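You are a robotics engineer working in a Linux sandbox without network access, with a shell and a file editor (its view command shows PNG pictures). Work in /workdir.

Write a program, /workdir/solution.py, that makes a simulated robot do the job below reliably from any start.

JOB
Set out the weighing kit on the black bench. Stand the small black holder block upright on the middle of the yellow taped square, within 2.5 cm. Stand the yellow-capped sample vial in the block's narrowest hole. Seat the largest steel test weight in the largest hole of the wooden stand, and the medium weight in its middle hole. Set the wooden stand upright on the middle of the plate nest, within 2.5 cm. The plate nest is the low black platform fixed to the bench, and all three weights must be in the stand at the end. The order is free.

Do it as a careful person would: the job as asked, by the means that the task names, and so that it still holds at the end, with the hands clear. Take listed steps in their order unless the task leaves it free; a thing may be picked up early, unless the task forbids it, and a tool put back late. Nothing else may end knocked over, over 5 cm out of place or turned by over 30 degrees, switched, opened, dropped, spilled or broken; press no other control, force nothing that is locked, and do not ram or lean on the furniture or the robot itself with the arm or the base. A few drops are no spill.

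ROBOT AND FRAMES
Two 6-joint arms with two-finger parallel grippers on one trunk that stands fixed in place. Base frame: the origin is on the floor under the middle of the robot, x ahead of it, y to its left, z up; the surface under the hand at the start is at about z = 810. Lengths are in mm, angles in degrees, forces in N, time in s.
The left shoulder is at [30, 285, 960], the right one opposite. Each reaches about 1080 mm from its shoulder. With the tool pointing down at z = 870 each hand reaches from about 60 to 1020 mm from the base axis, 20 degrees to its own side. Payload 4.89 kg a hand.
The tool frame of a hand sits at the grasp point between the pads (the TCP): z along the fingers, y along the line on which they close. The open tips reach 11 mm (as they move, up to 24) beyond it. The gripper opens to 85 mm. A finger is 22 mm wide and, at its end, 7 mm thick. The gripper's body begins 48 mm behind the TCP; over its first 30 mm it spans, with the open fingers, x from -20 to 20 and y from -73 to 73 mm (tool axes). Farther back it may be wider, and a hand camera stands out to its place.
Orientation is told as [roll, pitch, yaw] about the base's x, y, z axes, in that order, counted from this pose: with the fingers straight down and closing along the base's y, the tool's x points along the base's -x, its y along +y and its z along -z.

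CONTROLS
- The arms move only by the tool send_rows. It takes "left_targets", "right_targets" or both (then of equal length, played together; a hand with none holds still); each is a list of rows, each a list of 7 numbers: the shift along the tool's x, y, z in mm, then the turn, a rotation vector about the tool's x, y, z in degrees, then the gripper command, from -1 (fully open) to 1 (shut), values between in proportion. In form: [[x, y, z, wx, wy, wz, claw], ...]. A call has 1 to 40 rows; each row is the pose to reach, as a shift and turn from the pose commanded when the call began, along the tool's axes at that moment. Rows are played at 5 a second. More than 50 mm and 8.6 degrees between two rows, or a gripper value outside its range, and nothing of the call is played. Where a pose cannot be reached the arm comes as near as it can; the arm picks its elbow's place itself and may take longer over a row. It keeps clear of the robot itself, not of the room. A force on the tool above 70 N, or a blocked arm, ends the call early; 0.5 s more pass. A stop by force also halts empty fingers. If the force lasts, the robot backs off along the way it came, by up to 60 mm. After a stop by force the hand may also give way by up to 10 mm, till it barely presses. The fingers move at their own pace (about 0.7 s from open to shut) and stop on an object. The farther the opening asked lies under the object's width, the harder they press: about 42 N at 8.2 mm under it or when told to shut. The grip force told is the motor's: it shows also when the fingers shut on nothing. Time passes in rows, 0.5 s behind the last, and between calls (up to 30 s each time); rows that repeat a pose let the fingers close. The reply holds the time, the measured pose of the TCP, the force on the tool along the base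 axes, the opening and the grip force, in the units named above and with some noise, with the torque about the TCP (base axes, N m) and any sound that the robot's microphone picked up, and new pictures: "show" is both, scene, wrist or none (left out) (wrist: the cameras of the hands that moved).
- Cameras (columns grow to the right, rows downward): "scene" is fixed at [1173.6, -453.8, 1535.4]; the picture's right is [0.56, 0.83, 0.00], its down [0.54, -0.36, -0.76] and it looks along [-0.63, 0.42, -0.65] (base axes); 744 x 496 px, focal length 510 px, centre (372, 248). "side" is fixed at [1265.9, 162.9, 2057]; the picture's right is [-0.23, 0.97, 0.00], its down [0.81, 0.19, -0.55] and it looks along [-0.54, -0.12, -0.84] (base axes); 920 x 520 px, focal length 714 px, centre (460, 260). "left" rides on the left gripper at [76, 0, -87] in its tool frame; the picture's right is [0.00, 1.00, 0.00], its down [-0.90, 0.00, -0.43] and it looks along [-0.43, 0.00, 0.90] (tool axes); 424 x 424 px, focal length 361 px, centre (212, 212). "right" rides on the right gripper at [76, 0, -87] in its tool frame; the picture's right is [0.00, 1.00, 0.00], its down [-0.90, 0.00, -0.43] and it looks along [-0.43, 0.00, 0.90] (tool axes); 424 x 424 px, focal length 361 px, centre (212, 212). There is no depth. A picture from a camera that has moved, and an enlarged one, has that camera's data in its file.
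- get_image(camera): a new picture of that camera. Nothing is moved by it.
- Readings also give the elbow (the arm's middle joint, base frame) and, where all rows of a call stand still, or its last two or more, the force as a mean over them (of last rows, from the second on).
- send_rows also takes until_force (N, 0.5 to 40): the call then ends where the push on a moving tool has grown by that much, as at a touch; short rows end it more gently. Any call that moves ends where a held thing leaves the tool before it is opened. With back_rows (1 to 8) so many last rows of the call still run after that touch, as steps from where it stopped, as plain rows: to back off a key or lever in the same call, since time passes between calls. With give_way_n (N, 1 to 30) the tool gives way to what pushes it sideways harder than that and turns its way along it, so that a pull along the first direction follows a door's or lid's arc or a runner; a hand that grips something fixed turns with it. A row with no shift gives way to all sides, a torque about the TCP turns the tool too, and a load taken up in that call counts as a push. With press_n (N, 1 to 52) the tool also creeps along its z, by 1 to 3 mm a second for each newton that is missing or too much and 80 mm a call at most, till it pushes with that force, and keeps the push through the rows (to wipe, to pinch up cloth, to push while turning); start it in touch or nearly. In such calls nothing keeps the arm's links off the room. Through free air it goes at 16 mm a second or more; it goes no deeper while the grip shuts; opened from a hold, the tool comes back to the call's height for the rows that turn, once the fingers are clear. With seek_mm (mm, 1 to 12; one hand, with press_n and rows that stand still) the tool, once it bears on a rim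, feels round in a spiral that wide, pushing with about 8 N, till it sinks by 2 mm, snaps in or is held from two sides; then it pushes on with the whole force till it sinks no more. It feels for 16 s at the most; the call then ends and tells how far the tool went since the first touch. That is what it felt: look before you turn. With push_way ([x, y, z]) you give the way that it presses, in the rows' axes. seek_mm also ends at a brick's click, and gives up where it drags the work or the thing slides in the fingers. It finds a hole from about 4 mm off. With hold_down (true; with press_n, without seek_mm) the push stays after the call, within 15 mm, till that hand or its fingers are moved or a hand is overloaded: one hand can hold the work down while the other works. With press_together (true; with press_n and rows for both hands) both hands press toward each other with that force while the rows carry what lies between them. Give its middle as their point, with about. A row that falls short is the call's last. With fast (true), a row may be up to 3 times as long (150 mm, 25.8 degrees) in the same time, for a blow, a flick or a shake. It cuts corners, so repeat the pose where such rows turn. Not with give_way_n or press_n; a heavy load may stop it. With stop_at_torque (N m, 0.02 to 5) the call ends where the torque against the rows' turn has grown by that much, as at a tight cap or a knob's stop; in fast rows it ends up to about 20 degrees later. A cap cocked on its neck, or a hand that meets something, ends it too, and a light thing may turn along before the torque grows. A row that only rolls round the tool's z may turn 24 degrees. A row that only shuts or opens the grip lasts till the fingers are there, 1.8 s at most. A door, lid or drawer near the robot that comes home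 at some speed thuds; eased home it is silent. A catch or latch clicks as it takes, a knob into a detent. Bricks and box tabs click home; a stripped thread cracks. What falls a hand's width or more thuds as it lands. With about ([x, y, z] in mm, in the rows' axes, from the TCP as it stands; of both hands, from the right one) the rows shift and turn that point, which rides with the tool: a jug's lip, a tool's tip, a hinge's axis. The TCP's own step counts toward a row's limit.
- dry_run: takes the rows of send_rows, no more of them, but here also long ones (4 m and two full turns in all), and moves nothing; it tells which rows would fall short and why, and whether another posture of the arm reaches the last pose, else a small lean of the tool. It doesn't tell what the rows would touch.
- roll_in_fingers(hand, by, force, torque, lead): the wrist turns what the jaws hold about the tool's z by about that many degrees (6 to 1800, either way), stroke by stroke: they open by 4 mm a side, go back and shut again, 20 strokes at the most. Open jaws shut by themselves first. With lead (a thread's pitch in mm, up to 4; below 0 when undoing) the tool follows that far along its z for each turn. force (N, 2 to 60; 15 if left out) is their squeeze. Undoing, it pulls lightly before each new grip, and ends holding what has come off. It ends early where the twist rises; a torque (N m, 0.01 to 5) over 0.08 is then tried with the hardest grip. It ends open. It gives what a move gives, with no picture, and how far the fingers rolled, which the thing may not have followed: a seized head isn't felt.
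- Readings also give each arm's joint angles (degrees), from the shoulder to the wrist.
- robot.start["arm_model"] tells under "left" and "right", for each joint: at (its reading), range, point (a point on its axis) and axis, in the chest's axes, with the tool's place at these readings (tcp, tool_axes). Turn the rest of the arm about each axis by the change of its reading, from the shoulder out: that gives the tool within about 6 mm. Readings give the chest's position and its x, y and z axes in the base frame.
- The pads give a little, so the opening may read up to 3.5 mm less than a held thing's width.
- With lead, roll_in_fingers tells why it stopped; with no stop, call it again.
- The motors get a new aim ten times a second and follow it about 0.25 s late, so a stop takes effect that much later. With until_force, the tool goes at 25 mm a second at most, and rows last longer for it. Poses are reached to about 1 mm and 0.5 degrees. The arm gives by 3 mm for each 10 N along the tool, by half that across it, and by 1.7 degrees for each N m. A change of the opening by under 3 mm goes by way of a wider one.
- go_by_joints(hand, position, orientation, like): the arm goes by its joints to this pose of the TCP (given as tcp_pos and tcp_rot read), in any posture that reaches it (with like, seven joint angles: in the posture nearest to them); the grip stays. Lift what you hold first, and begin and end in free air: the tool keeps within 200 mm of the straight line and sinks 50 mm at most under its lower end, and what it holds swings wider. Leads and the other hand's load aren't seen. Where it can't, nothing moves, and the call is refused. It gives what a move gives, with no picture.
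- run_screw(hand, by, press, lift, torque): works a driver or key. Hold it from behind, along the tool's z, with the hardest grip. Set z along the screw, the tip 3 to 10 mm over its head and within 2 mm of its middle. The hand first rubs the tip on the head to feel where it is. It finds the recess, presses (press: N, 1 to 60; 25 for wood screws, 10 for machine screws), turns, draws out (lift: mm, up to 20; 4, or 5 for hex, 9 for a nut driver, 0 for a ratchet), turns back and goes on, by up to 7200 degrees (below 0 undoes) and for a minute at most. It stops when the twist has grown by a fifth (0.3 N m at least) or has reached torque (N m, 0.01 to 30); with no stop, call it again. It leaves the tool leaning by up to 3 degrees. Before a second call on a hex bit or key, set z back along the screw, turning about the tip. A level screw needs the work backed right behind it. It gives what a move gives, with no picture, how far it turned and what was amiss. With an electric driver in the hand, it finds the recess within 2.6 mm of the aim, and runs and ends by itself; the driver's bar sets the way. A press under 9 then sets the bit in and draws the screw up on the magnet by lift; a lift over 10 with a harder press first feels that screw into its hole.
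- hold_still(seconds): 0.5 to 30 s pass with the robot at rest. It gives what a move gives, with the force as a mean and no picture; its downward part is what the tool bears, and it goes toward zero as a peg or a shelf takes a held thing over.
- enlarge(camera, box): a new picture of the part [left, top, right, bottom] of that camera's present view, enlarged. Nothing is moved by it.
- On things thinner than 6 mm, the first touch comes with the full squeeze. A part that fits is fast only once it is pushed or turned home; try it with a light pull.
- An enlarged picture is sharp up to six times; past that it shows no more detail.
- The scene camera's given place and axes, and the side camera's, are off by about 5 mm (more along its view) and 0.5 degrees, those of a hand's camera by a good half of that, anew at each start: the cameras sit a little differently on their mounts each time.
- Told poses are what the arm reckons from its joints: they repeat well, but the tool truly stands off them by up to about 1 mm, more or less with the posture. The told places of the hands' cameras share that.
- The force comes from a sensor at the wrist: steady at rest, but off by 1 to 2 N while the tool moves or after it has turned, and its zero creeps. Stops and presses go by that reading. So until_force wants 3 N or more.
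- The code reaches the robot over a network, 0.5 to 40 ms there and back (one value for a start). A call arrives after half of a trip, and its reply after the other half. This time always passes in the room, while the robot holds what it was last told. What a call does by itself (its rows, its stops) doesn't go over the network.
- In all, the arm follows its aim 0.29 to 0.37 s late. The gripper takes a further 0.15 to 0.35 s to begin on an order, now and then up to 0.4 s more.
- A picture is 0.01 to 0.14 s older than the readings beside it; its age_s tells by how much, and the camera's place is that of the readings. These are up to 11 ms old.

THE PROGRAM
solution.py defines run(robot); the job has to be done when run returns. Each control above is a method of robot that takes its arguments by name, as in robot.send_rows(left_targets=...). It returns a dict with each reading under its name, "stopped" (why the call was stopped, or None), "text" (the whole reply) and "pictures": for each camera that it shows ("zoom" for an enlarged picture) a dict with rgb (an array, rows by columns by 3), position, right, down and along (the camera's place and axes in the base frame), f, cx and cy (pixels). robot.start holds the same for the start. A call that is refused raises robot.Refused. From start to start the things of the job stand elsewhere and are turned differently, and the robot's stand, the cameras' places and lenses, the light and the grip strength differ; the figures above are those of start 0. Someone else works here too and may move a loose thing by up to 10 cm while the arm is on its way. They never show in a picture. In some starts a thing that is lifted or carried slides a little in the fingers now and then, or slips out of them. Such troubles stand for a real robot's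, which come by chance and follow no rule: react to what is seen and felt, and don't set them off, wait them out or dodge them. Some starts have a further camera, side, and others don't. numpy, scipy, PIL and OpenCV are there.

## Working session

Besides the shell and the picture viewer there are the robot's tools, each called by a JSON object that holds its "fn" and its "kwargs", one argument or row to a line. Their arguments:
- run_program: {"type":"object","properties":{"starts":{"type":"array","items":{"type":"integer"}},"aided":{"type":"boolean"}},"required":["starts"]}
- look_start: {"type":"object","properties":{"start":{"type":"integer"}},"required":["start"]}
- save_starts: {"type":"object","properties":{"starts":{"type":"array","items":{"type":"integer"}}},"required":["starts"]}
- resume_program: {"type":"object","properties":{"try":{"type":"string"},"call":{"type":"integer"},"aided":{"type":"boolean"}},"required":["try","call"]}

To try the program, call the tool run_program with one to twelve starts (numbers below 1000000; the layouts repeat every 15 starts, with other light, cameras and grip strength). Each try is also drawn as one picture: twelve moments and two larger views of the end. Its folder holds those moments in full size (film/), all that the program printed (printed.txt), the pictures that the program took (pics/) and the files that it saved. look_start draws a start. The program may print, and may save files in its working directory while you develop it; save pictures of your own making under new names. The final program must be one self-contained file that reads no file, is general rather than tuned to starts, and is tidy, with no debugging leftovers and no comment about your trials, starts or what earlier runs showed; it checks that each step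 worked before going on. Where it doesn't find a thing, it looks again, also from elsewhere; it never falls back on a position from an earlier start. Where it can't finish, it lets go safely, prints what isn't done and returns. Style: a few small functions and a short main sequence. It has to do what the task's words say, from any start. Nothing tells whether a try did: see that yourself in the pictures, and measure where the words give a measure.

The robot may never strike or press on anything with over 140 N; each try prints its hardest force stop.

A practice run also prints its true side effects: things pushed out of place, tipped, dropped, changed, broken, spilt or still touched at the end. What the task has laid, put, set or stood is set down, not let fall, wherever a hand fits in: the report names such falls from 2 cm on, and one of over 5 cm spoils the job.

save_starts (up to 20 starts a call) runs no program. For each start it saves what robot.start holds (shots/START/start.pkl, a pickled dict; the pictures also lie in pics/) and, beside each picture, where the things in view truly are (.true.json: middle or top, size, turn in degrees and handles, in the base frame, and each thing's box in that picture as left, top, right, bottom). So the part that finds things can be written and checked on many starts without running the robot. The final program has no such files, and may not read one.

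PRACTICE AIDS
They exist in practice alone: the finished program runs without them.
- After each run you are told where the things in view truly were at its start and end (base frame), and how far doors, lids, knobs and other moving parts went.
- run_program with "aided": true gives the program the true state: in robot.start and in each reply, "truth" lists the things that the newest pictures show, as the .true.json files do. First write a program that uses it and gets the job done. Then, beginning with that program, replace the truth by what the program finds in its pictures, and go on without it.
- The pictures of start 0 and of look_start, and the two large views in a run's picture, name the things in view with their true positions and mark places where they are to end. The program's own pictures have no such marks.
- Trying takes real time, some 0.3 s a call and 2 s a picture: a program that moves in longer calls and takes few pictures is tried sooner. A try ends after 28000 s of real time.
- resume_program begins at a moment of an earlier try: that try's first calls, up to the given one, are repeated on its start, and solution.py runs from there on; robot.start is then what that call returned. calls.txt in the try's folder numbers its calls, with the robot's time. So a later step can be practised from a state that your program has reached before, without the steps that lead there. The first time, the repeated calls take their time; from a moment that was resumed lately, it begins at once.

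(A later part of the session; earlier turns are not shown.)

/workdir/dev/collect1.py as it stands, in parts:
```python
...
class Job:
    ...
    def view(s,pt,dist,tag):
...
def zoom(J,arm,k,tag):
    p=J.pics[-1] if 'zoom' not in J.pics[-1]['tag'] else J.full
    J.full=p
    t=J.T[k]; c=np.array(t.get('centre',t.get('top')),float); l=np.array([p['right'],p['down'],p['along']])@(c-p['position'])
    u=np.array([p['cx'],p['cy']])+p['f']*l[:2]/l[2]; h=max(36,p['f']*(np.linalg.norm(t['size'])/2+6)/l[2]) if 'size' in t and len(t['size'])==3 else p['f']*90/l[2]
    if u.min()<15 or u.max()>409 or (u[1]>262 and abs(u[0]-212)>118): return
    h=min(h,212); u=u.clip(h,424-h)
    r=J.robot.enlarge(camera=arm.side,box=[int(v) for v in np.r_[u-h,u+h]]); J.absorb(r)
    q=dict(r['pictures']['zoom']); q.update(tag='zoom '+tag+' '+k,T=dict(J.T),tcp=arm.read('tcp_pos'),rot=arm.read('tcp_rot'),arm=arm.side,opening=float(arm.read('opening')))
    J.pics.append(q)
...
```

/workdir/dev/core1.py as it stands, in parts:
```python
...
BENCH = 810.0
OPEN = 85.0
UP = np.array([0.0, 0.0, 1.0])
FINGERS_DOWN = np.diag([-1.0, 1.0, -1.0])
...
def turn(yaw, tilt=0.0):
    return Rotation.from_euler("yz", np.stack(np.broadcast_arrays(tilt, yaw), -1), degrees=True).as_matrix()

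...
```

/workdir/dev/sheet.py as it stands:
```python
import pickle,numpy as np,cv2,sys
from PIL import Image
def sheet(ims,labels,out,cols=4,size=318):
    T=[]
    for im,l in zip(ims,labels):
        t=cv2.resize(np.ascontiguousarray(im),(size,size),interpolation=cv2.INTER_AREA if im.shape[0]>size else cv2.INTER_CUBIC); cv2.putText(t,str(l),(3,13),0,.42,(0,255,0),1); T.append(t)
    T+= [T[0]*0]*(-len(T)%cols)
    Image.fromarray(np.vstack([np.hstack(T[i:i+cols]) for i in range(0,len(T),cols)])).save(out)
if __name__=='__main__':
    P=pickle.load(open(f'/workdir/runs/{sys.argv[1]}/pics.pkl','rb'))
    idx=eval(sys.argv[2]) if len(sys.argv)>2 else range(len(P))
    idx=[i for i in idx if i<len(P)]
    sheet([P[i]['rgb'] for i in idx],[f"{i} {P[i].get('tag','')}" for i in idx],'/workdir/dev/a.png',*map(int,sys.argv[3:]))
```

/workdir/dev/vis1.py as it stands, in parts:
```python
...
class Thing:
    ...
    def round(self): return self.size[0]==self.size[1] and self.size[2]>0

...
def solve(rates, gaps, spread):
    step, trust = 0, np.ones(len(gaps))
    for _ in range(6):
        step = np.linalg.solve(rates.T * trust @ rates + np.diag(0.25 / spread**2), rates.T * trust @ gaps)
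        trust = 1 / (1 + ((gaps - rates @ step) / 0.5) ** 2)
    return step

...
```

View /workdir/dev/a.png

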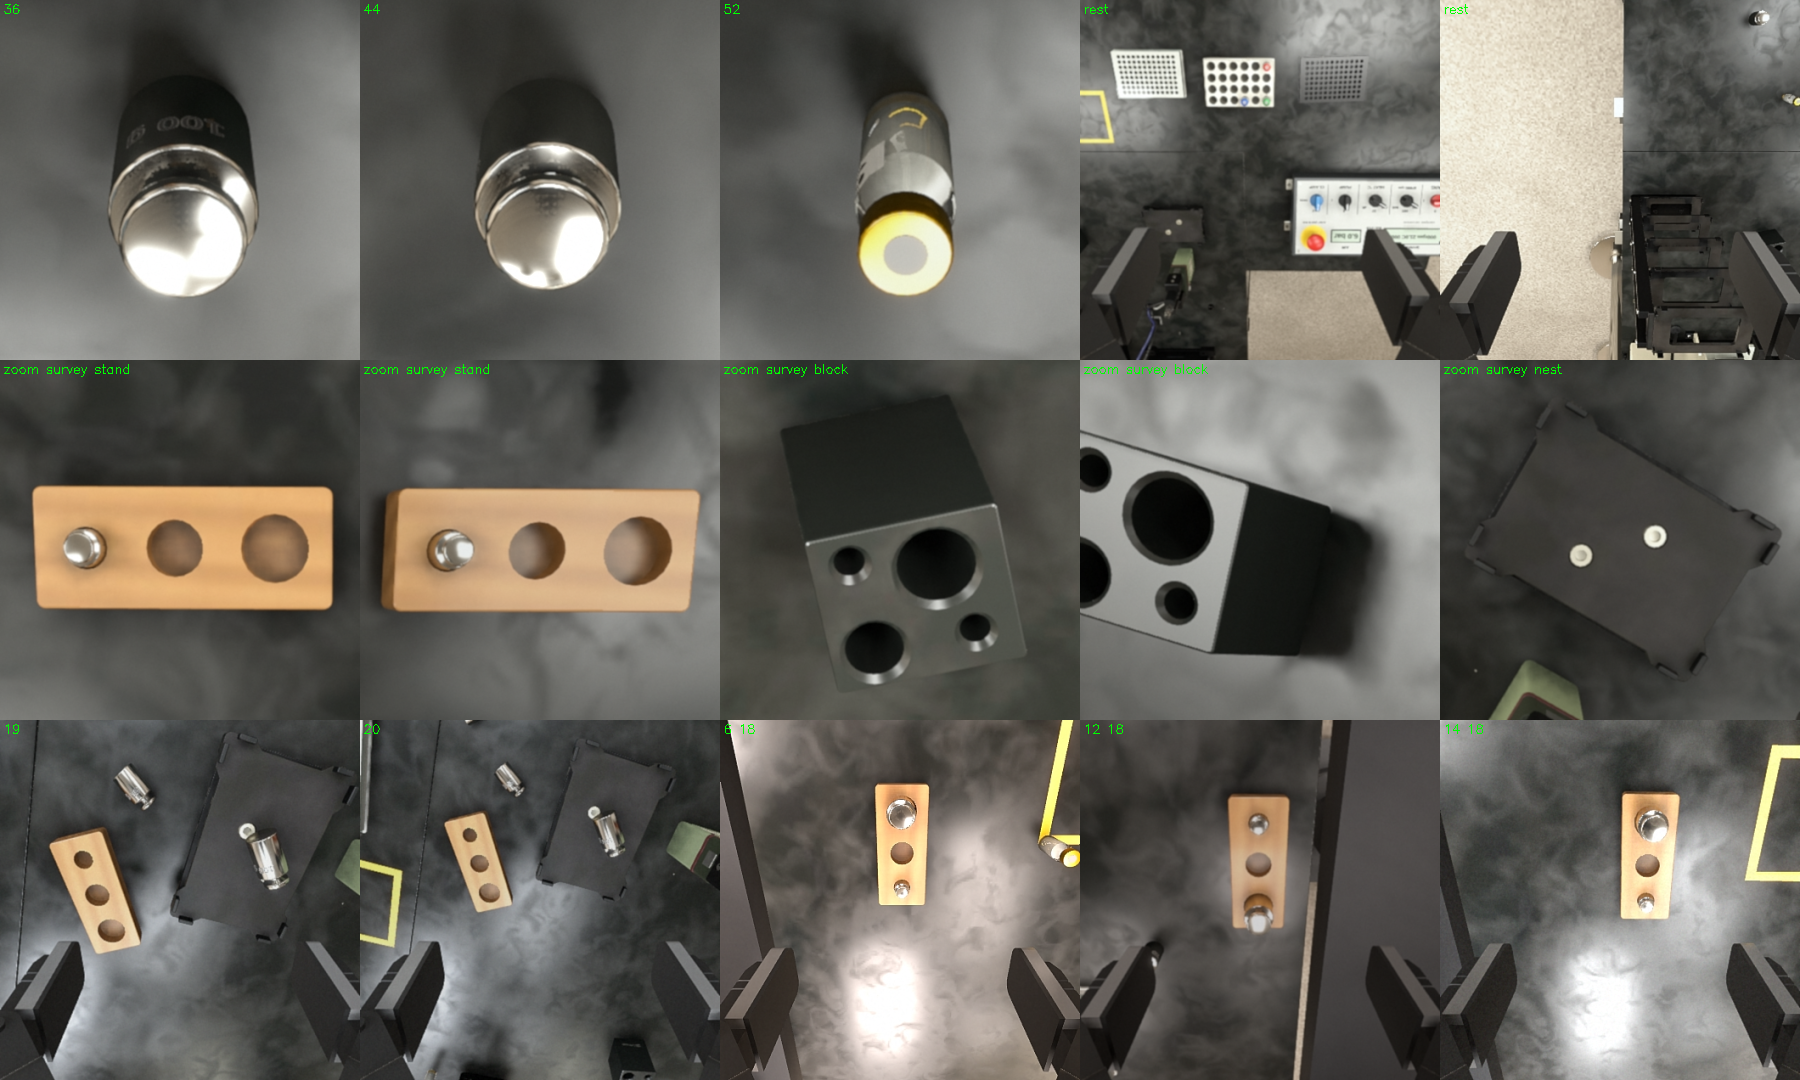

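```bash
cd /workdir/dev; cat > vis2.py <<'E'
import numpy as np, cv2, functools
from dataclasses import dataclass
from scipy import ndimage
from scipy.spatial.transform import Rotation
from core1 import turn, tool_axes, BENCH, UP, FINGERS_DOWN, OPEN
np.set_printoptions(precision=2,suppress=True,linewidth=170)

def ring(x, y, z, radius, shade=0, arc=180, count=24):
    a = np.radians(arc * ((2 * np.arange(count) + 1) / count - 1))
    return np.stack(np.broadcast_arrays(x + radius * np.cos(a), y + radius * np.sin(a), z, -np.sin(a), np.cos(a), 0, shade, 0), -1)

def stroke(a, b, shade=0, count=8):
    way = np.subtract(b, a)
    return np.array([[*(a + way * (k + 1) / (count + 1)), *way / np.linalg.norm(way), shade, 0] for k in range(count)])

def frame(x, y, z, shade=0, count=8):
    c = [(x, y, z), (-x, y, z), (-x, -y, z), (x, -y, z)]
    return np.vstack([stroke(c[i - 1], c[i], shade, count) for i in range(4)])

def yellow(edges):
    return edges + np.eye(8)[7]

def flanks(radius, low, high, count):
    return np.vstack([stroke((0, y, low), (0, y, high), 0, count) for y in (-radius, radius)])

class Thing:
    def __init__(s,name,size,edges,period=360):
        s.name,s.size,s.edges,s.period=name,np.array(size),np.vstack(edges),period
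        s.round=size[0]==size[1] and size[2]>0

def weight(name, d, h, knob=.40, kz=1.2, sh=.77):
    return Thing(name, (d, d, h), [ring(0, 0, h - kz, knob * d, 1), ring(0, 0, sh * h, d / 2 - .1, 1, 90, 12), ring(0,0,.5,d/2,0,80,6), flanks(d / 2, 0.5, sh * h, 4)])

TH = dict(
 square=Thing('square', (106, 106, 0), [yellow(frame(53, 53, 0, 1)), yellow(frame(45, 45, 0, -1))], 90),
 nest=Thing('nest', (129, 87, 29), [ring(13.5, 13.5, 29, 5.4, 1), ring(-13.5, -13.5, 29, 5.4, 1), frame(62.5, 41.5, 29, 0, 5)], 180),
 stand=Thing('stand', (104, 42, 16), [yellow(frame(52, 21, 16, 1, 12)), ring(-32.3, 0, 16, 12, -1), ring(3, 0, 16, 10, -1), ring(34.3, 0, 16, 7.5, -1, count=12)]),
 block=Thing('block', (46, 51, 53), [ring(8, -7.1, 52, 10.5, -1), ring(-12.5, 13.9, 52, 8, -1), ring(-12.8, -13.7, 52, 4.2, -1, count=12), ring(14.2, 15.3, 52, 4.2, -1, count=12), frame(23, 25.5, 53, 0, 3)]),
 vial=Thing('vial', (15, 15, 46), [yellow(ring(0, 0, 45.7, 6.5, 1,count=16)), ring(0, 0, 45.7, 6.5, 1,count=16), ring(0,0,1,7.3,0,80,4), flanks(7.3, 1, 31, 4)]),
 big=weight('big', 22, 39), med=weight('med', 18, 30), small=weight('small', 13, 23))

def sample(image, pixels, border=cv2.BORDER_CONSTANT):
    grid = (pixels.reshape(len(pixels), -1, 2) - 0.5).astype(np.float32)
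    return cv2.remap(image, grid, None, cv2.INTER_LINEAR, borderMode=border).reshape(pixels.shape[:-1] + image.shape[2:])

def slopes(layers):
    return np.stack([ndimage.gaussian_filter(layers, (1, 1, 0), order) for order in ((0, 1, 0), (1, 0, 0))], -1)

def agreement(slope, normal, shade):
    across, total = (slope * normal).sum(-1), (slope**2).sum(-1)
    return np.where(shade * across < 0, 0, 2 * across**2 - total) / (total + 1)

def fit(gaps, spread):
    size = len(spread)
    now = gaps(np.zeros(size))
    rates = np.array([now - gaps(0.01 * unit) for unit in np.eye(size)]).T / 0.01
    trust = np.ones(len(now))
    for _ in range(8):
        step = np.linalg.solve(rates.T * trust @ rates + np.diag(np.power(spread, -2.0)), rates.T * trust @ now)
        trust = 1 / (1 + (2 * (now - rates @ step)) ** 2)
    return step

class View:
    def __init__(self, picture, error=np.zeros(6), opening=None, cast=None):
        self.rgb = rgb = picture["rgb"].astype(np.float32) + 1
        self.focal, self.centre = picture["f"], np.array([picture["cx"], picture["cy"]])
        self.told = np.array(picture["position"]), np.array([picture[k] for k in ("right", "down", "along")])
        self.correct(error)
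        self.cast = np.median(rgb / rgb.mean(2, keepdims=True), (0, 1)) if cast is None else cast
        red, green, blue = (rgb / self.cast).transpose(2, 0, 1)
        layers = np.dstack([rgb.mean(2), (np.minimum(red, green) - blue).clip(0)])
        self.grain = np.maximum(3 * np.median(np.linalg.norm(slopes(layers), axis=3), (0, 1)), np.float32([1, 3]))
        self.layers = layers / self.grain
        self.slope = slopes(self.layers)
        down, right = (np.indices(red.shape) - self.centre[::-1, None, None]) / self.focal
        hidden = 0 * down if opening is None else (down > 0.12) & (abs(right) > 0.32) if opening > 80 else down > 0.045 + (abs(right) - 0.2).clip(0, 0.15)
        self.clear = np.float32(1 - hidden)

    def correct(self, error):
        position, axes = self.told
        self.position, self.axes = position + error[:3] @ axes, Rotation.from_rotvec(error[3:6], degrees=True).as_matrix() @ axes
        return self

    def project(self, points):
        local = (points - self.position) @ self.axes.T
        return self.centre + self.focal * local[..., :2] / local[..., 2:].clip(1)

    def placed(self, thing, pose):
        axes = turn(*pose[3:])
        if thing.round:
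            x, y, _ = (self.position - pose[:3]) @ axes
            axes = axes @ turn(np.degrees(np.arctan2(y, x)))
        points = pose[:3] + thing.edges[:, :3] @ axes.T
        return np.array([points, points + 0.1 * thing.edges[:, 3:6] @ axes.T])

    def outline(self, thing, pose, project=None):
        pixels, onward = (project or self.project)(self.placed(thing, pose))
        normals = (onward - pixels)[:, ::-1] * [1, -1]
        return pixels, normals / (np.linalg.norm(normals, axis=1, keepdims=True) + 1e-9)

    def slope_at(self, thing, pixels):
        return np.where(thing.edges[:, 7:], *(sample(self.slope[:, :, layer], pixels) for layer in (1, 0)))

    def match(self, thing, pose):
        pixels, normals = self.outline(thing, pose)
        seen = sample(self.clear, pixels)
        return agreement(self.slope_at(thing, pixels), normals, thing.edges[:, 6]) @ seen / max(seen.sum(), 0.7 * len(seen))

    def snap(self, thing, pose, reach):
        pixels, normals = self.outline(thing, pose)
        offsets, shade = np.linspace(-reach, reach, 21)[:, None], thing.edges[:, 6]
        def across(shift):
            return (self.slope_at(thing, pixels + shift[..., None] * normals) * normals).sum(2)
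        strength = np.where(shade, (shade * across(offsets)).clip(0), abs(across(offsets)))
        best = offsets[(strength * (1 - 0.5 * (offsets / reach) ** 2)).argmax(0), 0]
        before, peak, after = across(best + [[-1], [0], [1]])
        best += ((after - before) / (4 * peak - 2 * before - 2 * after + 1e-9)).clip(-0.7, 0.7)
        trust = sample(self.clear, pixels) * strength.max(0) / np.hypot(strength.max(0), 2)
        return lambda moved, bloom=0: trust * (((pixels - self.outline(thing, moved)[0]) * normals).sum(1) + best + bloom * shade)

    def refine(self, thing, pose):
        free = np.eye(5)[[0, 1, 3]]
        for reach in (3, 2, 1.5):
            gaps = self.snap(thing, pose, reach)
            pose = pose + fit(lambda step: gaps(pose + step @ free), [5, 5, 5]) @ free
        return pose

    def search(self, thing, around, radius, count=4, lone=0):
        scale = max(np.linalg.norm(self.position - around[:3]) / self.focal, thing.size[0] / 60)
        level = around[2] + (0 if around[4] else thing.size[2])
        inner, pad = int(radius / scale), int(np.linalg.norm(thing.size) / scale)
        ticks = scale * np.arange(-inner - pad, inner + pad + 1)
        pixels = self.project(np.stack(np.broadcast_arrays(around[0] + ticks, around[1] - ticks[:, None], level), -1))
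        blur = 0.5 * scale * self.focal / np.linalg.norm(self.position - around[:3])
        plan = sample(cv2.GaussianBlur(self.layers, (0, 0), blur), pixels, cv2.BORDER_REPLICATE)
        slope = slopes(plan) * sample(self.clear, pixels)[..., None, None] / 2

        def flatten(points):
            rays = points - self.position
            return (self.position + rays * (level - self.position[2]) / rays[..., 2:] - around[:3])[..., :2] * [1, -1] / scale

        @functools.cache
        def response(layer, shade, angle):
            return agreement(slope[:, :, int(layer)], np.float32([np.cos(angle), np.sin(angle)]), np.float32(shade))

        yaws = [around[3]] if thing.round and not around[4] else np.arange(0, thing.period, 5)
        scores = np.zeros((len(yaws), 2 * inner + 1, 2 * inner + 1), np.float32)
        for score, yaw in zip(scores, yaws):
            pose = np.r_[around[:3], yaw, around[4]]
            cells, normals = self.outline(thing, pose, flatten)
            angles = np.round(np.arctan2(*normals.T[::-1]) * 12 / np.pi) * np.pi / 12
            steady = abs(self.placed(thing, pose)[0, :, 2] - level) * radius < 2 * scale * (self.position[2] - level)
            for (x, y), angle, edge in zip(cells[steady].round().astype(int).clip(-pad, pad) + pad, angles[steady], thing.edges[steady]):
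                score += response(edge[7], edge[6], angle)[y:y + len(score), x:x + len(score)]
            score /= steady.sum()
        if lone:
            busy = np.minimum(np.linalg.norm(slope[:, :, 0], axis=2) * self.grain[0] / 8, 1)
            scores -= lone * cv2.GaussianBlur(busy, (0, 0), 20 / scale)[pad:-pad, pad:-pad]
        peaks = np.argwhere(scores == ndimage.maximum_filter(scores, 7, mode="wrap"))
        peaks = peaks[np.argsort(-scores[tuple(peaks.T)])[:count]]
        return [(scores[k, i, j], np.r_[around[0] + scale * (j - inner), around[1] - scale * (i - inner), around[2], yaws[k], around[4]]) for k, i, j in peaks]

    def best(self, thing, around, radius):
        poses = [self.refine(thing, pose) for _, pose in self.search(thing, around, radius)]
        return max(((self.match(thing, pose), pose) for pose in poses), key=lambda found: found[0])

def calibrate(views, poses, thing):
    state, spread = np.zeros(10), [3, 3, 3, 0.3, 0.3, 0.3, 20, 20, 5, 1]
    square = lambda x: start + [x[6], x[7], 0, x[8], 0]
    start = poses[0]
    for reach in (6, 3, 2):
        snaps = [view.snap(thing, pose, reach) for view, pose in zip(views, poses)]
        state = fit(lambda x: np.concatenate([view.correct(x) and gaps(square(x), x[9]) for view, gaps in zip(views, snaps)]), spread)
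        poses = [view.correct(state) and square(state) for view in views]
    return state, poses[0], np.concatenate([g(square(state),state[9]) for g in snaps])
E
cat > cal2.py <<'E'
from vis2 import *
import pickle,glob,time
CAL={}
for f in sorted(glob.glob('../runs/00[456]_*/pics.pkl')):
    P=pickle.load(open(f,'rb'))
    for arm in ('left','right'):
        C=[p for p in P if p['tag']=='calib' and p['arm']==arm]
        if len(C)<2: print(f,arm,'few'); continue
        sq=np.r_[C[0]['T']['square']['top'],0,0]; V=[View(p,opening=85) for p in C]; t=time.time()
        F=[v.best(TH['square'],sq,30) for v in V]
        poses=[p-[0,0,0,90*round(p[3]/90),0] for s,p in F]
        x,q,g=calibrate(V,poses,TH['square']); CAL[f,arm]=x[:6],V[0].cast
        print(f[8:-9],arm[0],np.array([s for s,p in F]),np.array([v.match(TH['square'],q) for v in V]).min().round(2),x[[0,1,2,3,4,5,9]],(q-sq)[[0,1,3]],'res',np.median(abs(g)).round(2),V[0].grain)
pickle.dump(CAL,open('cal2.pkl','wb'))
E
time python3 cal2.py
```

```text
../runs/004_start2/pics.pkl left few
004_start2 r [0.97 0.97 0.97] 0.97 [-1.7   0.21  2.86  0.02  0.1   0.02  0.27] [-0.75 -0.75  0.  ] res 0.1 [3.51 3.  ]
../runs/004_start3/pics.pkl left few
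004_start3 r [0.96 0.96 0.97] 0.98 [-0.09 -0.41  4.12  0.17 -0.02 -0.03  0.56] [ 0.46 -0.25 -0.04] res 0.14 [3.93 3.  ]
../runs/004_start9/pics.pkl left few
004_start9 r [0.97 0.97 0.97] 0.97 [-3.39  1.86 -2.62  0.3  -0.01 -0.06  0.55] [-0.45 -1.14 -0.07] res 0.13 [3.9 3. ]
005_start0 l [0.98 0.94 0.96] 0.98 [ 0.09 -0.66 -3.98 -0.01 -0.11 -0.06  0.47] [ 0.6   0.65 -0.  ] res 0.13 [3.12 3.  ]
005_start0 r [0.98 0.97 0.96] 0.98 [-1.64  1.01 -3.25 -0.1   0.02  0.01  0.49] [ 0.43  0.92 -0.05] res 0.13 [3.59 3.  ]
005_start1 l [0.96 0.9  0.98] 0.99 [-3.46 -2.06  4.34  0.23 -0.05 -0.11  0.19] [-0.32  0.52  0.08] res 0.1 [3.13 3.  ]
005_start1 r [0.98 0.97 0.98] 0.99 [ 1.32 -1.94  3.02 -0.19 -0.    0.03  0.44] [-0.5   0.66 -0.28] res 0.13 [4.01 3.  ]
005_start10 l [0.92 0.88 0.81] 0.87 [-0.02  0.01  2.29 -0.06 -0.06 -0.02  1.27] [ 0.69 -0.78 -0.05] res 0.14 [3.05 3.  ]
005_start10 r [0.92 0.94 0.92] 0.93 [ 2.5  -0.15 -3.39 -0.11 -0.11 -0.01  0.95] [-0.54 -0.21 -0.11] res 0.19 [2.76 3.  ]
005_start11 l [0.99 0.99 0.98] 0.98 [ 2.7  -1.47  0.95  0.02 -0.12 -0.03  0.44] [-0.74 -0.34 -0.18] res 0.12 [2.88 3.  ]
005_start11 r [0.98 0.98 0.98] 0.98 [ 1.   -0.35  3.33  0.28 -0.07 -0.01  0.24] [-0.33  1.09 -0.05] res 0.1 [4.07 3.  ]
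005_start12 l [0.87 0.78 0.87] 0.94 [ 1.27  0.03  5.62 -0.03 -0.03  0.01  0.88] [-0.86 -0.71 -0.18] res 0.17 [3.16 3.  ]
005_start12 r [0.97 0.96 0.96] 0.96 [ 0.08  1.1  -0.78 -0.06 -0.09 -0.04  0.76] [ 1.71 -0.7  -0.08] res 0.15 [2.6 3. ]
005_start14 l [0.97 0.98 0.93] 0.93 [-1.51  1.9   0.24  0.22 -0.22 -0.13  0.81] [-0.03 -0.68 -0.18] res 0.19 [4.21 3.  ]
005_start14 r [0.79 0.51 0.95] 0.99 [ 0.5   1.83  7.98  0.01 -0.01  0.01  0.29] [-0.13  0.51 -0.16] res 0.12 [3.11 3.  ]
005_start4 l [0.99 0.99 0.99] 0.99 [-1.36 -0.51  1.48  0.04 -0.07 -0.06  0.36] [-0.06  0.22  0.44] res 0.1 [2.58 3.  ]
005_start4 r [0.99 0.98 0.98] 0.98 [ 0.39 -1.09  1.37 -0.14  0.24  0.15  0.58] [-0.31 -0.81  0.2 ] res 0.15 [3.68 3.  ]
005_start5 l [0.97 0.79 0.96] 0.97 [ 0.65  2.68  6.29  0.23 -0.27 -0.15  0.47] [-0.07  0.23 -0.11] res 0.13 [3.02 3.  ]
005_start5 r [0.98 0.99 0.98] 0.98 [-0.09 -1.49 -1.27  0.31 -0.06 -0.08  0.56] [-0.86 -0.85  0.29] res 0.15 [4.38 3.  ]
005_start6 l [0.9  0.96 0.89] 0.89 [-0.65  0.22 -1.23  0.02  0.11  0.04  0.82] [-0.22  0.3  -0.05] res 0.29 [3.92 3.  ]
005_start6 r [0.98 0.96 0.95] 0.95 [-2.66  0.92  0.07 -0.08 -0.04 -0.03  0.77] [ 0.45 -0.38 -0.07] res 0.16 [3.68 3.  ]
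005_start7 l [0.99 0.99 0.98] 0.98 [-2.31  0.96  1.84 -0.13  0.15  0.06  0.53] [-0.29 -0.06  0.26] res 0.14 [4.14 3.  ]
005_start7 r [0.98 0.98 0.98] 0.99 [-1.92 -3.07  1.83 -0.14 -0.1  -0.06  0.52] [ 0.91 -1.04  0.35] res 0.14 [2.72 3.  ]
005_start8 l [0.97 0.95 0.97] 0.98 [-1.64  2.83 -3.35 -0.1   0.01 -0.01  0.57] [ 0.23 -0.01  0.  ] res 0.14 [3.24 3.  ]
005_start8 r [0.98 0.98 0.97] 0.98 [-1.3   0.69  1.48  0.08  0.12  0.03  0.3 ] [-0.14  0.49 -0.15] res 0.08 [3.55 3.  ]
005_start9 l [0.98 0.98 0.96] 0.96 [-1.62  0.86  0.21 -0.04 -0.02 -0.01  0.72] [-0.33 -0.04 -0.03] res 0.14 [3.53 3.  ]
005_start9 r [0.96 0.98 0.96] 0.97 [-3.67  2.81 -2.47  0.11 -0.07 -0.09  0.56] [-0.32 -1.12 -0.08] res 0.17 [3.86 3.  ]
006_start13 l [0.97 0.99 0.97] 0.97 [-0.59 -0.34 -2.29 -0.2   0.32  0.15  0.81] [-0.02 -0.51 -0.12] res 0.25 [3.53 3.  ]
006_start13 r [0.97 0.97 0.97] 0.98 [ 0.81 -1.11  3.71 -0.1  -0.31 -0.13  0.71] [ 1.04 -0.02  0.08] res 0.17 [3.01 3.  ]
006_start15 l [0.98 0.99 0.99] 0.98 [-2.85 -3.88 -0.72 -0.26 -0.1  -0.08  0.39] [ 0.25 -0.08  0.04] res 0.14 [2.67 3.  ]
006_start15 r [0.99 0.99 0.98] 0.98 [-0.76 -4.37 -0.92  0.13  0.09  0.    0.35] [ 0.62  1.05 -0.05] res 0.14 [3.32 3.  ]
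006_start16 l [0.99 0.99 0.99] 0.99 [-2.15  2.11  1.42  0.09  0.04 -0.02  0.47] [ 0.15 -1.19 -0.09] res 0.11 [2.8 3. ]
006_start16 r [0.85 0.57 0.95] 0.98 [-1.91  0.01 -7.01 -0.01  0.13  0.04  0.47] [ 0.5  -0.36 -0.01] res 0.14 [3.2 3. ]
006_start17 l [0.96 0.97 0.97] 0.96 [ 3.34 -1.46  0.78  0.15 -0.35 -0.12  0.59] [-0.03 -0.35  0.22] res 0.13 [3.08 3.  ]
006_start17 r [0.95 0.87 0.94] 0.96 [ 1.71 -1.62 -4.9   0.02 -0.06 -0.    0.58] [ 1.33 -0.32 -0.04] res 0.14 [3.67 3.  ]
006_start18 l [0.96 0.81 0.97] 0.98 [-0.63  0.01 -6.18 -0.25  0.06  0.03  0.72] [ 0.13 -0.77 -0.08] res 0.16 [2.73 3.  ]
006_start18 r [0.98 0.97 0.97] 0.97 [-1.71 -1.49 -1.93  0.06  0.11  0.02  0.62] [ 0.36  0.45 -0.06] res 0.11 [3.2 3. ]
006_start19 l [0.99 0.99 0.98] 0.98 [ 2.52 -2.08  0.57 -0.25 -0.13 -0.04  0.03] [-0.47 -0.05 -0.07] res 0.07 [2.53 3.  ]
006_start19 r [0.97 0.98 0.97] 0.98 [-0.78 -3.7   1.97 -0.04 -0.04 -0.03  0.74] [-0.12 -1.62  0.13] res 0.14 [3.22 3.  ]
real	0m34.090s
user	0m33.396s
sys	0m0.487s
```

```bash
cd /workdir/dev; cat > data.py <<'E'
from vis2 import *
import pickle,glob
CAL=pickle.load(open('/workdir/dev/cal2.pkl','rb'))
def true(p,k):
    t=p['T'][k]; return np.r_[t.get('centre',t.get('top'))[:2],t.get('foot_top_z',[810])[0],t['yaw'],0.]
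def shrink(p,k,pad=20):
    d=np.linalg.norm(true(p,k)[:3]+[0,0,TH[k].size[2]/2]-p['position']); f=212*d/(np.linalg.norm(TH[k].size)/2+pad)
    if f>=p['f']: return p
    n=int(424*f/p['f']); s=n/424
    return dict(p,rgb=cv2.resize(p['rgb'],(n,n),interpolation=cv2.INTER_AREA),f=p['f']*s,cx=p['cx']*s,cy=p['cy']*s)
def pics(pat,test):
    for f in sorted(glob.glob(f'../runs/{pat}/pics.pkl')):
        for i,p in enumerate(pickle.load(open(f,'rb'))):
            if test(p['tag']): yield f,i,p
def view(f,p):
    e,c=CAL[f,p['arm']]; return View(p,e,p['opening'],c)
def draw(v,th,pose,half=None,size=300):
    px,n=v.outline(th,pose); c=(px.min(0)+px.max(0))/2; h=half or np.ptp(px,axis=0).max()*.6; s=size/2/h
    im=cv2.warpAffine((v.rgb-1).astype(np.uint8),np.array([[s,0,size/2-s*c[0]+(s-1)/2],[0,s,size/2-s*c[1]+(s-1)/2]]),(size,size),flags=cv2.INTER_CUBIC)
    for x,y in (px-c)*s+size/2: cv2.circle(im,(int(x),int(y)),1,(255,0,0),-1)
    return im
E
cat > t.py <<'E'
from data import *
from sheet import sheet
import collections
I=[];L=[]
for k in ('big','med','vial'):
    G=collections.defaultdict(list)
    for n,(f,i,p) in enumerate(pics('006_*',lambda t:t.startswith('zoom') and t.endswith(k))):
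        v=view(f,shrink(p,k)); s,q=v.best(TH[k],true(p,k),8)
        G[f[17:-9]].append(f"{p['tag'][5]}{p['arm'][0]}{p['rot'][2]:.0f}:{s:.2f}({(q-true(p,k))[0]:.1f},{(q-true(p,k))[1]:.1f})")
        if n%7==3: I.append(draw(v,TH[k],q)); L.append(f'{f[17:-9]} {i} {s:.2f} {v.grain}')
    for g,l in G.items(): print(k,g,*l)
sheet(I,L,'a.png',6,300)
E
time python3 t.py
```

```text
big 13 sl0:0.56(-0.6,-1.3) sl-0:0.81(-0.2,-2.1) ol-105:0.56(0.1,-0.7) hl-80:0.84(0.3,-1.0) hl-0:0.85(0.5,0.1) hl100:0.76(-0.5,-0.1)
big 15 sl0:0.78(-0.5,0.8) sr0:0.62(0.9,0.8) ol-104:0.60(-0.5,-0.4) hl-80:0.71(-0.2,-0.7) hl-0:0.72(0.5,-0.7) hl100:0.67(0.4,0.3)
big 16 sl-0:0.76(0.3,-2.2) sl30:0.74(0.8,-2.1) ol-105:0.62(0.3,-0.8) hl-80:0.65(0.2,-0.5) hl-0:0.72(0.2,-0.8) hl100:0.68(0.3,-1.1)
big 17 sl0:0.66(-0.8,0.6) sl-0:0.77(-1.5,-0.3) ol-105:0.53(-0.4,-1.0) hl-80:0.79(-0.2,-0.7) hl0:0.68(0.1,-0.3) hl100:0.70(-0.1,-0.0)
big 18 sl0:0.88(-0.9,0.2) sl0:0.57(-0.2,-0.5) ol-105:0.63(-0.4,-1.2) hl-80:0.82(-0.5,-0.9) hl0:0.81(0.1,-0.8) hl100:0.82(0.0,-0.5)
big 19 sl0:0.80(-0.6,0.4) sl-0:0.88(-0.1,0.7) ol-105:0.64(-0.6,0.3) hl-80:0.88(-0.7,0.5) hl0:0.84(-0.6,-0.0) hl100:0.68(0.1,-0.2)
med 13 sl0:0.50(-0.8,-1.4) sl0:0.56(-0.2,-2.5) ol105:0.61(0.1,-0.5) hl-80:0.78(0.3,-0.8) hl-0:0.75(0.4,0.0) hl100:0.66(-0.4,-0.2)
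med 15 sl-0:0.57(-0.2,0.2) ol105:0.68(0.3,0.2) hl-80:0.81(-0.1,-0.3) hl-0:0.72(0.5,-0.5) hl100:0.58(0.4,0.3)
med 16 sl0:0.72(0.3,-1.8) sl-0:0.78(0.4,-2.5) ol105:0.56(0.7,-0.9) hl-80:0.80(0.2,-0.6) hl-0:0.80(0.1,-0.7) hl100:0.68(0.3,-0.8)
med 17 sl0:0.53(-0.9,-0.6) sl0:0.53(-1.5,-0.8) ol105:0.57(-0.3,-0.2) hl-80:0.82(0.0,-0.4) hl0:0.80(0.2,-0.2) hl100:0.58(-0.1,-0.1)
med 18 sl0:0.76(0.0,-0.3) sl0:0.60(0.2,-0.7) ol105:0.49(-0.0,-0.3) hl-80:0.86(0.0,-0.7) hl0:0.76(0.1,-0.7) hl100:0.64(0.2,-0.4)
med 19 sl0:0.75(-0.1,0.1) sl0:0.70(-0.3,0.4) ol105:0.56(-0.7,0.2) hl-80:0.81(-0.8,0.4) hl-0:0.77(-0.7,0.0) hl100:0.57(-0.0,0.4)
vial 13 sl-0:0.84(-2.3,-2.6) sl30:0.84(-0.3,-1.8) ol105:0.83(-0.2,-0.5) hl-80:0.69(0.7,-0.6) hl0:0.86(0.5,0.1) hl100:0.87(-0.5,0.0)
vial 15 sl0:0.94(-0.9,1.0) sl-0:0.47(-0.2,1.0) sr0:0.91(0.6,0.9) or-0:0.89(-0.1,1.5) hr-80:0.83(0.9,1.7) hr0:0.93(-0.1,1.3) hr100:0.88(0.4,0.3)
vial 16 sl-0:0.85(-0.0,-2.0) sl30:0.81(0.3,-1.7) ol105:0.83(0.5,-1.0) hl-80:0.83(0.3,-0.8) hl0:0.86(-0.1,-0.6) hl100:0.96(-0.1,-1.1)
vial 17 sl-0:0.91(-0.4,-0.4) or-0:0.84(0.9,-0.3) hr-80:0.72(0.6,0.4) hr0:0.88(0.5,-0.5) hr100:0.76(1.2,-0.1)
vial 18 sl0:0.89(-1.1,-0.4) sl0:0.92(-0.2,-0.9) sl0:0.91(-0.4,-0.2) ol105:0.86(0.0,-0.4) hl-80:0.74(-0.1,-1.1) hl-0:0.87(-0.1,-0.8) hl100:0.97(0.2,-0.6)
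vial 19 sl0:0.89(-0.3,0.5) or0:0.94(-0.9,-1.4) hr-80:0.76(-0.6,-1.2) hr0:0.91(-1.2,-1.3) hr100:0.83(-0.9,-1.7)
real	0m37.706s
user	0m37.042s
sys	0m1.080s
```

View /workdir/dev/a.png

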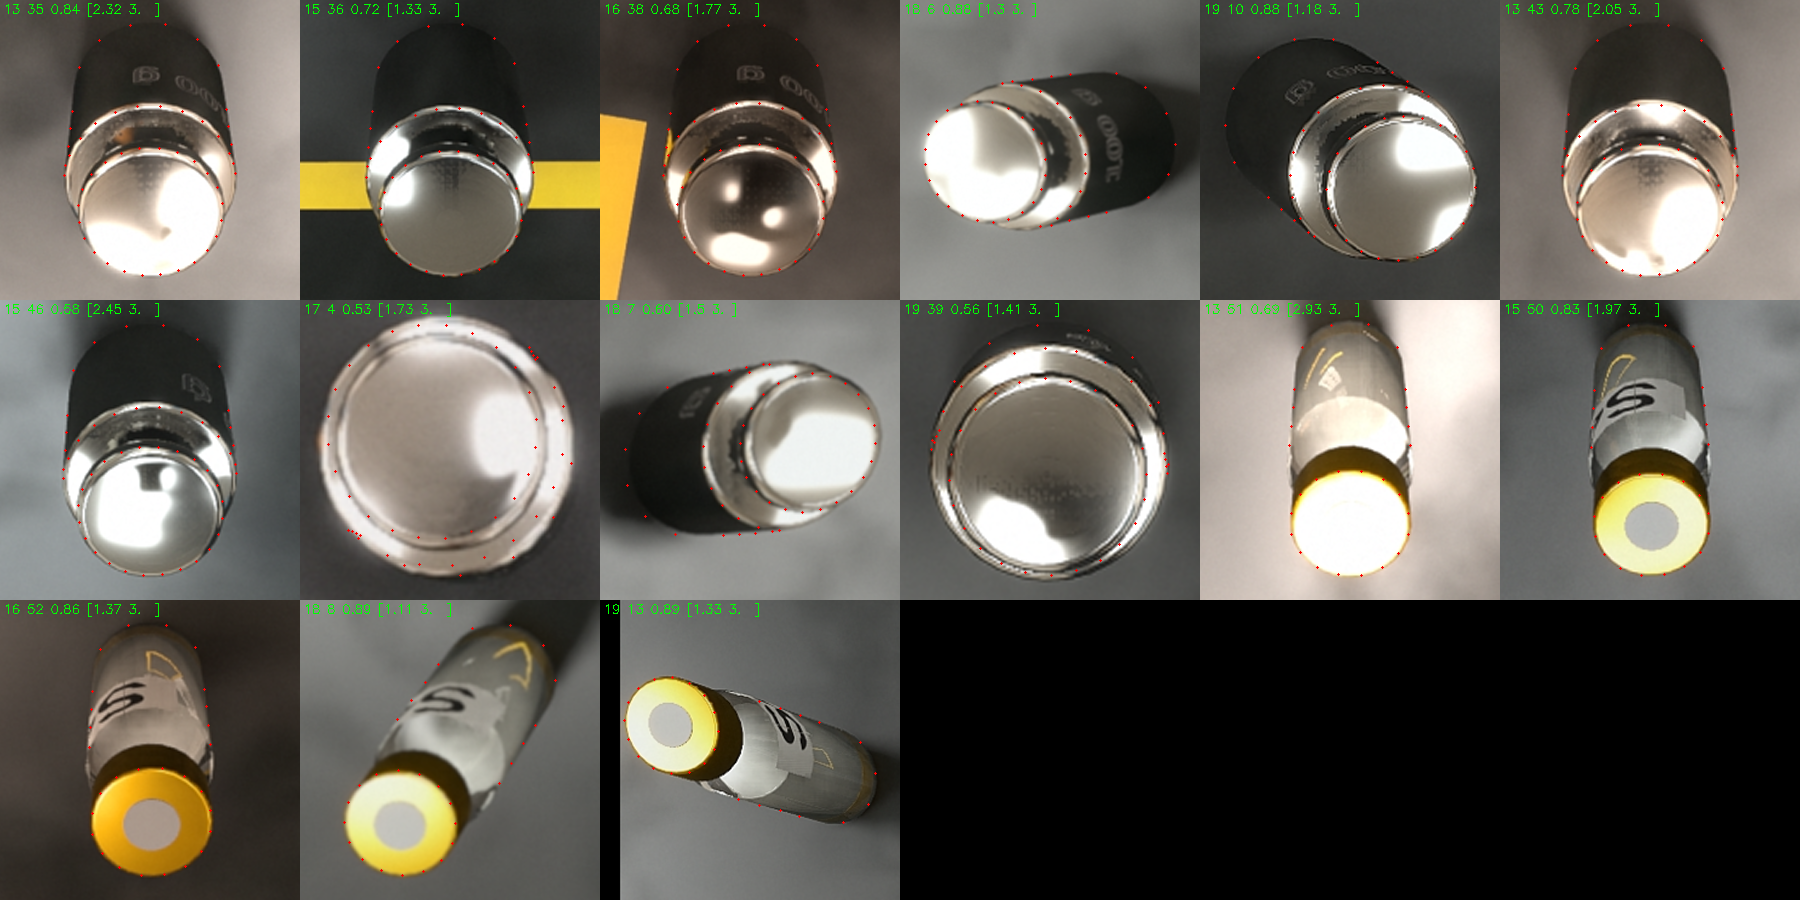

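```bash
cd /workdir/dev; cat > rank.py <<'E'
from data import *
import collections,sys,time
R=collections.defaultdict(list)
for f,i,p in pics('00[56]_*',lambda t:t=='survey' or t.startswith('over')):
    v=view(f,p); d=np.array([0,-30/361,1])@v.axes; ctr=v.position+d*(810-v.position[2])/d[2]
    for k in sys.argv[1].split(','):
        if k not in p['T']: continue
        q=true(p,k); vis=sample(v.clear,v.outline(TH[k],q)[0]).mean()>.95 and abs(q[:2]-ctr[:2]).max()<np.linalg.norm(ctr-v.position)*.55
        if not vis: continue
        for lone in eval(sys.argv[2]):
            t=time.time(); F=v.search(TH[k],np.r_[ctr,0,0],np.linalg.norm(ctr-v.position)*.6,20,lone)
            r=[n for n,(s,x) in enumerate(F) if np.linalg.norm((x-q)[:2])<12]
            R[k,lone].append((r[0] if r else 20,F[r[0]][0] if r else -1,[s for n,(s,x) in enumerate(F) if n not in r][0],f[12:-9],i,time.time()-t))
for key,L in sorted(R.items()):
    print(key,len(L),'ranks',np.bincount([min(l[0],6) for l in L]),'TP',np.percentile([l[1] for l in L],[0,10,50]),'FP',np.percentile([l[2] for l in L],[50,90,100]),[l[3:5] for l in sorted(L)[-3:]],'%.2fs'%np.mean([l[5] for l in L]))
E
(python3 rank.py big,med,vial "[0,.5,1]" & python3 rank.py block,stand,nest "[0,.5]"; wait)
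```

```text
('big', 0) 35 ranks [20 13  2] TP [0.4  0.43 0.48] FP [0.47 0.69 0.77] [('start15', 47), ('start15', 6), ('start18', 10)] 0.47s
('big', 0.5) 35 ranks [19 14  2] TP [0.27 0.3  0.35] FP [0.37 0.59 0.66] [('start15', 47), ('start15', 6), ('start18', 10)] 0.48s
('big', 1) 35 ranks [17 15  3] TP [0.13 0.15 0.22] FP [0.22 0.5  0.56] [('start15', 6), ('start18', 33), ('start18', 10)] 0.47s
('med', 0) 29 ranks [19  7  1  0  0  1  1] TP [0.34 0.41 0.49] FP [0.43 0.68 0.86] [('start19', 38), ('start0', 0), ('start13', 6)] 0.43s
('med', 0.5) 29 ranks [21  5  2  0  0  0  1] TP [0.18 0.3  0.37] FP [0.27 0.52 0.75] [('start0', 0), ('start19', 38), ('start13', 6)] 0.44s
('med', 1) 29 ranks [22  3  3  0  0  0  1] TP [0.03 0.16 0.25] FP [0.17 0.37 0.65] [('start18', 5), ('start19', 38), ('start13', 6)] 0.46s
('vial', 0) 31 ranks [31] TP [0.5  0.65 0.83] FP [0.28 0.36 0.39] [('start1', 2), ('start16', 12), ('start15', 47)] 0.60s
('vial', 0.5) 31 ranks [31] TP [0.33 0.51 0.72] FP [0.17 0.22 0.22] [('start16', 12), ('start15', 47), ('start16', 47)] 0.62s
('vial', 1) 31 ranks [31] TP [0.17 0.36 0.61] FP [0.04 0.09 0.1 ] [('start16', 12), ('start15', 47), ('start16', 47)] 0.61s
('block', 0) 27 ranks [27] TP [0.57 0.66 0.74] FP [0.38 0.43 0.47] [('start10', 3), ('start1', 3), ('start19', 16)] 2.78s
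('block', 0.5) 27 ranks [27] TP [0.4  0.5  0.58] FP [0.26 0.28 0.31] [('start1', 3), ('start10', 3), ('start19', 16)] 2.52s
('nest', 0) 7 ranks [7] TP [0.67 0.67 0.69] FP [0.36 0.37 0.38] [('start16', 15), ('start19', 14), ('start4', 3)] 0.63s
('nest', 0.5) 7 ranks [7] TP [0.56 0.57 0.58] FP [0.27 0.28 0.28] [('start16', 15), ('start19', 14), ('start4', 3)] 0.65s
('stand', 0) 15 ranks [15] TP [0.66 0.67 0.74] FP [0.44 0.45 0.46] [('start19', 5), ('start0', 0), ('start13', 32)] 1.14s
('stand', 0.5) 15 ranks [15] TP [0.43 0.44 0.5 ] FP [0.23 0.28 0.29] [('start17', 6), ('start0', 0), ('start19', 5)] 1.08s
```

```bash
cd /workdir/dev; sed -i 's|scale = max(np.linalg.norm(self.position - around\[:3\]) / self.focal, thing.size\[0\] / 60)|scale = max(np.linalg.norm(self.position - around[:3]) / self.focal, thing.size[0] / 60, radius / CELLS[0])|; s|^def sample|CELLS=[300]\ndef sample|' vis2.py
cat > rank2.py <<'E'
from data import *
import collections,sys,time
def W(d,h,ks,arc,kr=.4): return Thing('w',(d,d,h),[ring(0,0,h-1.2,kr*d,ks), ring(0,0,.77*h,d/2-.1,1,arc,16), ring(0,0,.5,d/2,0,80,6), flanks(d/2,.5,.77*h,4)])
R=collections.defaultdict(list); k=sys.argv[1]; d_,h_=TH[k].size[1:]
for f,i,p in pics('00[56]_*',lambda t:t=='survey' or t.startswith('over')):
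    v=view(f,p); d=np.array([0,-30/361,1])@v.axes; ctr=v.position+d*(810-v.position[2])/d[2]
    if k not in p['T']: continue
    q=true(p,k); vis=sample(v.clear,v.outline(TH[k],q)[0]).mean()>.95 and abs(q[:2]-ctr[:2]).max()<np.linalg.norm(ctr-v.position)*.55
    if not vis: continue
    for cells in (300,150,110,80):
      for lone in (0,.7):
        CELLS[0]=cells
        t=time.time(); F=v.search(W(d_,h_,1,110),np.r_[ctr,0,0],np.linalg.norm(ctr-v.position)*.6,20,lone)
        r=[n for n,(s,x) in enumerate(F) if np.linalg.norm((x-q)[:2])<12]
        R[k,cells,lone].append((r[0] if r else 20,F[r[0]][0] if r else -1,[s for n,(s,x) in enumerate(F) if n not in r][0],f[12:-9],i,time.time()-t))
for key,L in sorted(R.items()):
    print(key,len(L),'ranks',np.bincount([min(l[0],6) for l in L]),'TP',np.percentile([l[1] for l in L],[0,10,50]),'FP',np.percentile([l[2] for l in L],[50,90,100]),[l[3:5] for l in sorted(L)[-2:]],'%.2fs'%np.mean([l[5] for l in L]))
E
(python3 rank2.py big & python3 rank2.py med; wait)
```

```text
('med', 80, 0) 29 ranks [25  4] TP [0.42 0.53 0.67] FP [0.43 0.7  0.79] [('start18', 5), ('start19', 5)] 0.06s
('med', 80, 0.7) 29 ranks [25  2  2] TP [0.1  0.22 0.38] FP [0.12 0.34 0.47] [('start13', 6), ('start18', 5)] 0.06s
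('med', 110, 0) 29 ranks [24  3  1  0  0  0  1] TP [0.34 0.52 0.61] FP [0.42 0.75 0.78] [('start18', 5), ('start13', 6)] 0.10s
('med', 110, 0.7) 29 ranks [24  3  1  0  0  1] TP [0.04 0.26 0.36] FP [0.14 0.45 0.54] [('start18', 5), ('start13', 6)] 0.11s
('med', 150, 0) 29 ranks [19  8  1  0  0  0  1] TP [0.35 0.47 0.55] FP [0.47 0.81 0.88] [('start19', 38), ('start13', 6)] 0.19s
('med', 150, 0.7) 29 ranks [23  5  0  0  0  0  1] TP [0.09 0.27 0.33] FP [0.21 0.54 0.7 ] [('start11', 0), ('start13', 6)] 0.21s
('med', 300, 0) 29 ranks [19  7  1  0  0  1  1] TP [0.34 0.41 0.49] FP [0.43 0.68 0.86] [('start0', 0), ('start13', 6)] 0.44s
('med', 300, 0.7) 29 ranks [21  5  2  0  0  0  1] TP [0.12 0.25 0.32] FP [0.23 0.46 0.71] [('start19', 38), ('start13', 6)] 0.44s
('big', 80, 0) 35 ranks [21 12  1  0  1] TP [0.38 0.44 0.65] FP [0.5  0.8  0.91] [('start13', 10), ('start15', 6)] 0.06s
('big', 80, 0.7) 35 ranks [18 14  0  2  0  0  1] TP [-1.    0.08  0.31] FP [0.19 0.53 0.66] [('start17', 31), ('start15', 6)] 0.06s
('big', 110, 0) 35 ranks [19 15  1] TP [0.39 0.46 0.56] FP [0.54 0.82 0.88] [('start16', 6), ('start15', 6)] 0.11s
('big', 110, 0.7) 35 ranks [16 17  1  0  1] TP [0.09 0.14 0.31] FP [0.32 0.61 0.7 ] [('start15', 6), ('start13', 10)] 0.11s
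('big', 150, 0) 35 ranks [19 15  1] TP [0.38 0.41 0.51] FP [0.55 0.78 0.86] [('start16', 47), ('start15', 6)] 0.21s
('big', 150, 0.7) 35 ranks [12 20  3] TP [0.09 0.18 0.28] FP [0.34 0.6  0.71] [('start13', 10), ('start15', 6)] 0.22s
('big', 300, 0) 35 ranks [20 13  2] TP [0.4  0.43 0.48] FP [0.47 0.69 0.77] [('start15', 6), ('start18', 10)] 0.47s
('big', 300, 0.7) 35 ranks [19 14  2] TP [0.22 0.25 0.29] FP [0.31 0.55 0.61] [('start15', 6), ('start18', 10)] 0.48s
```

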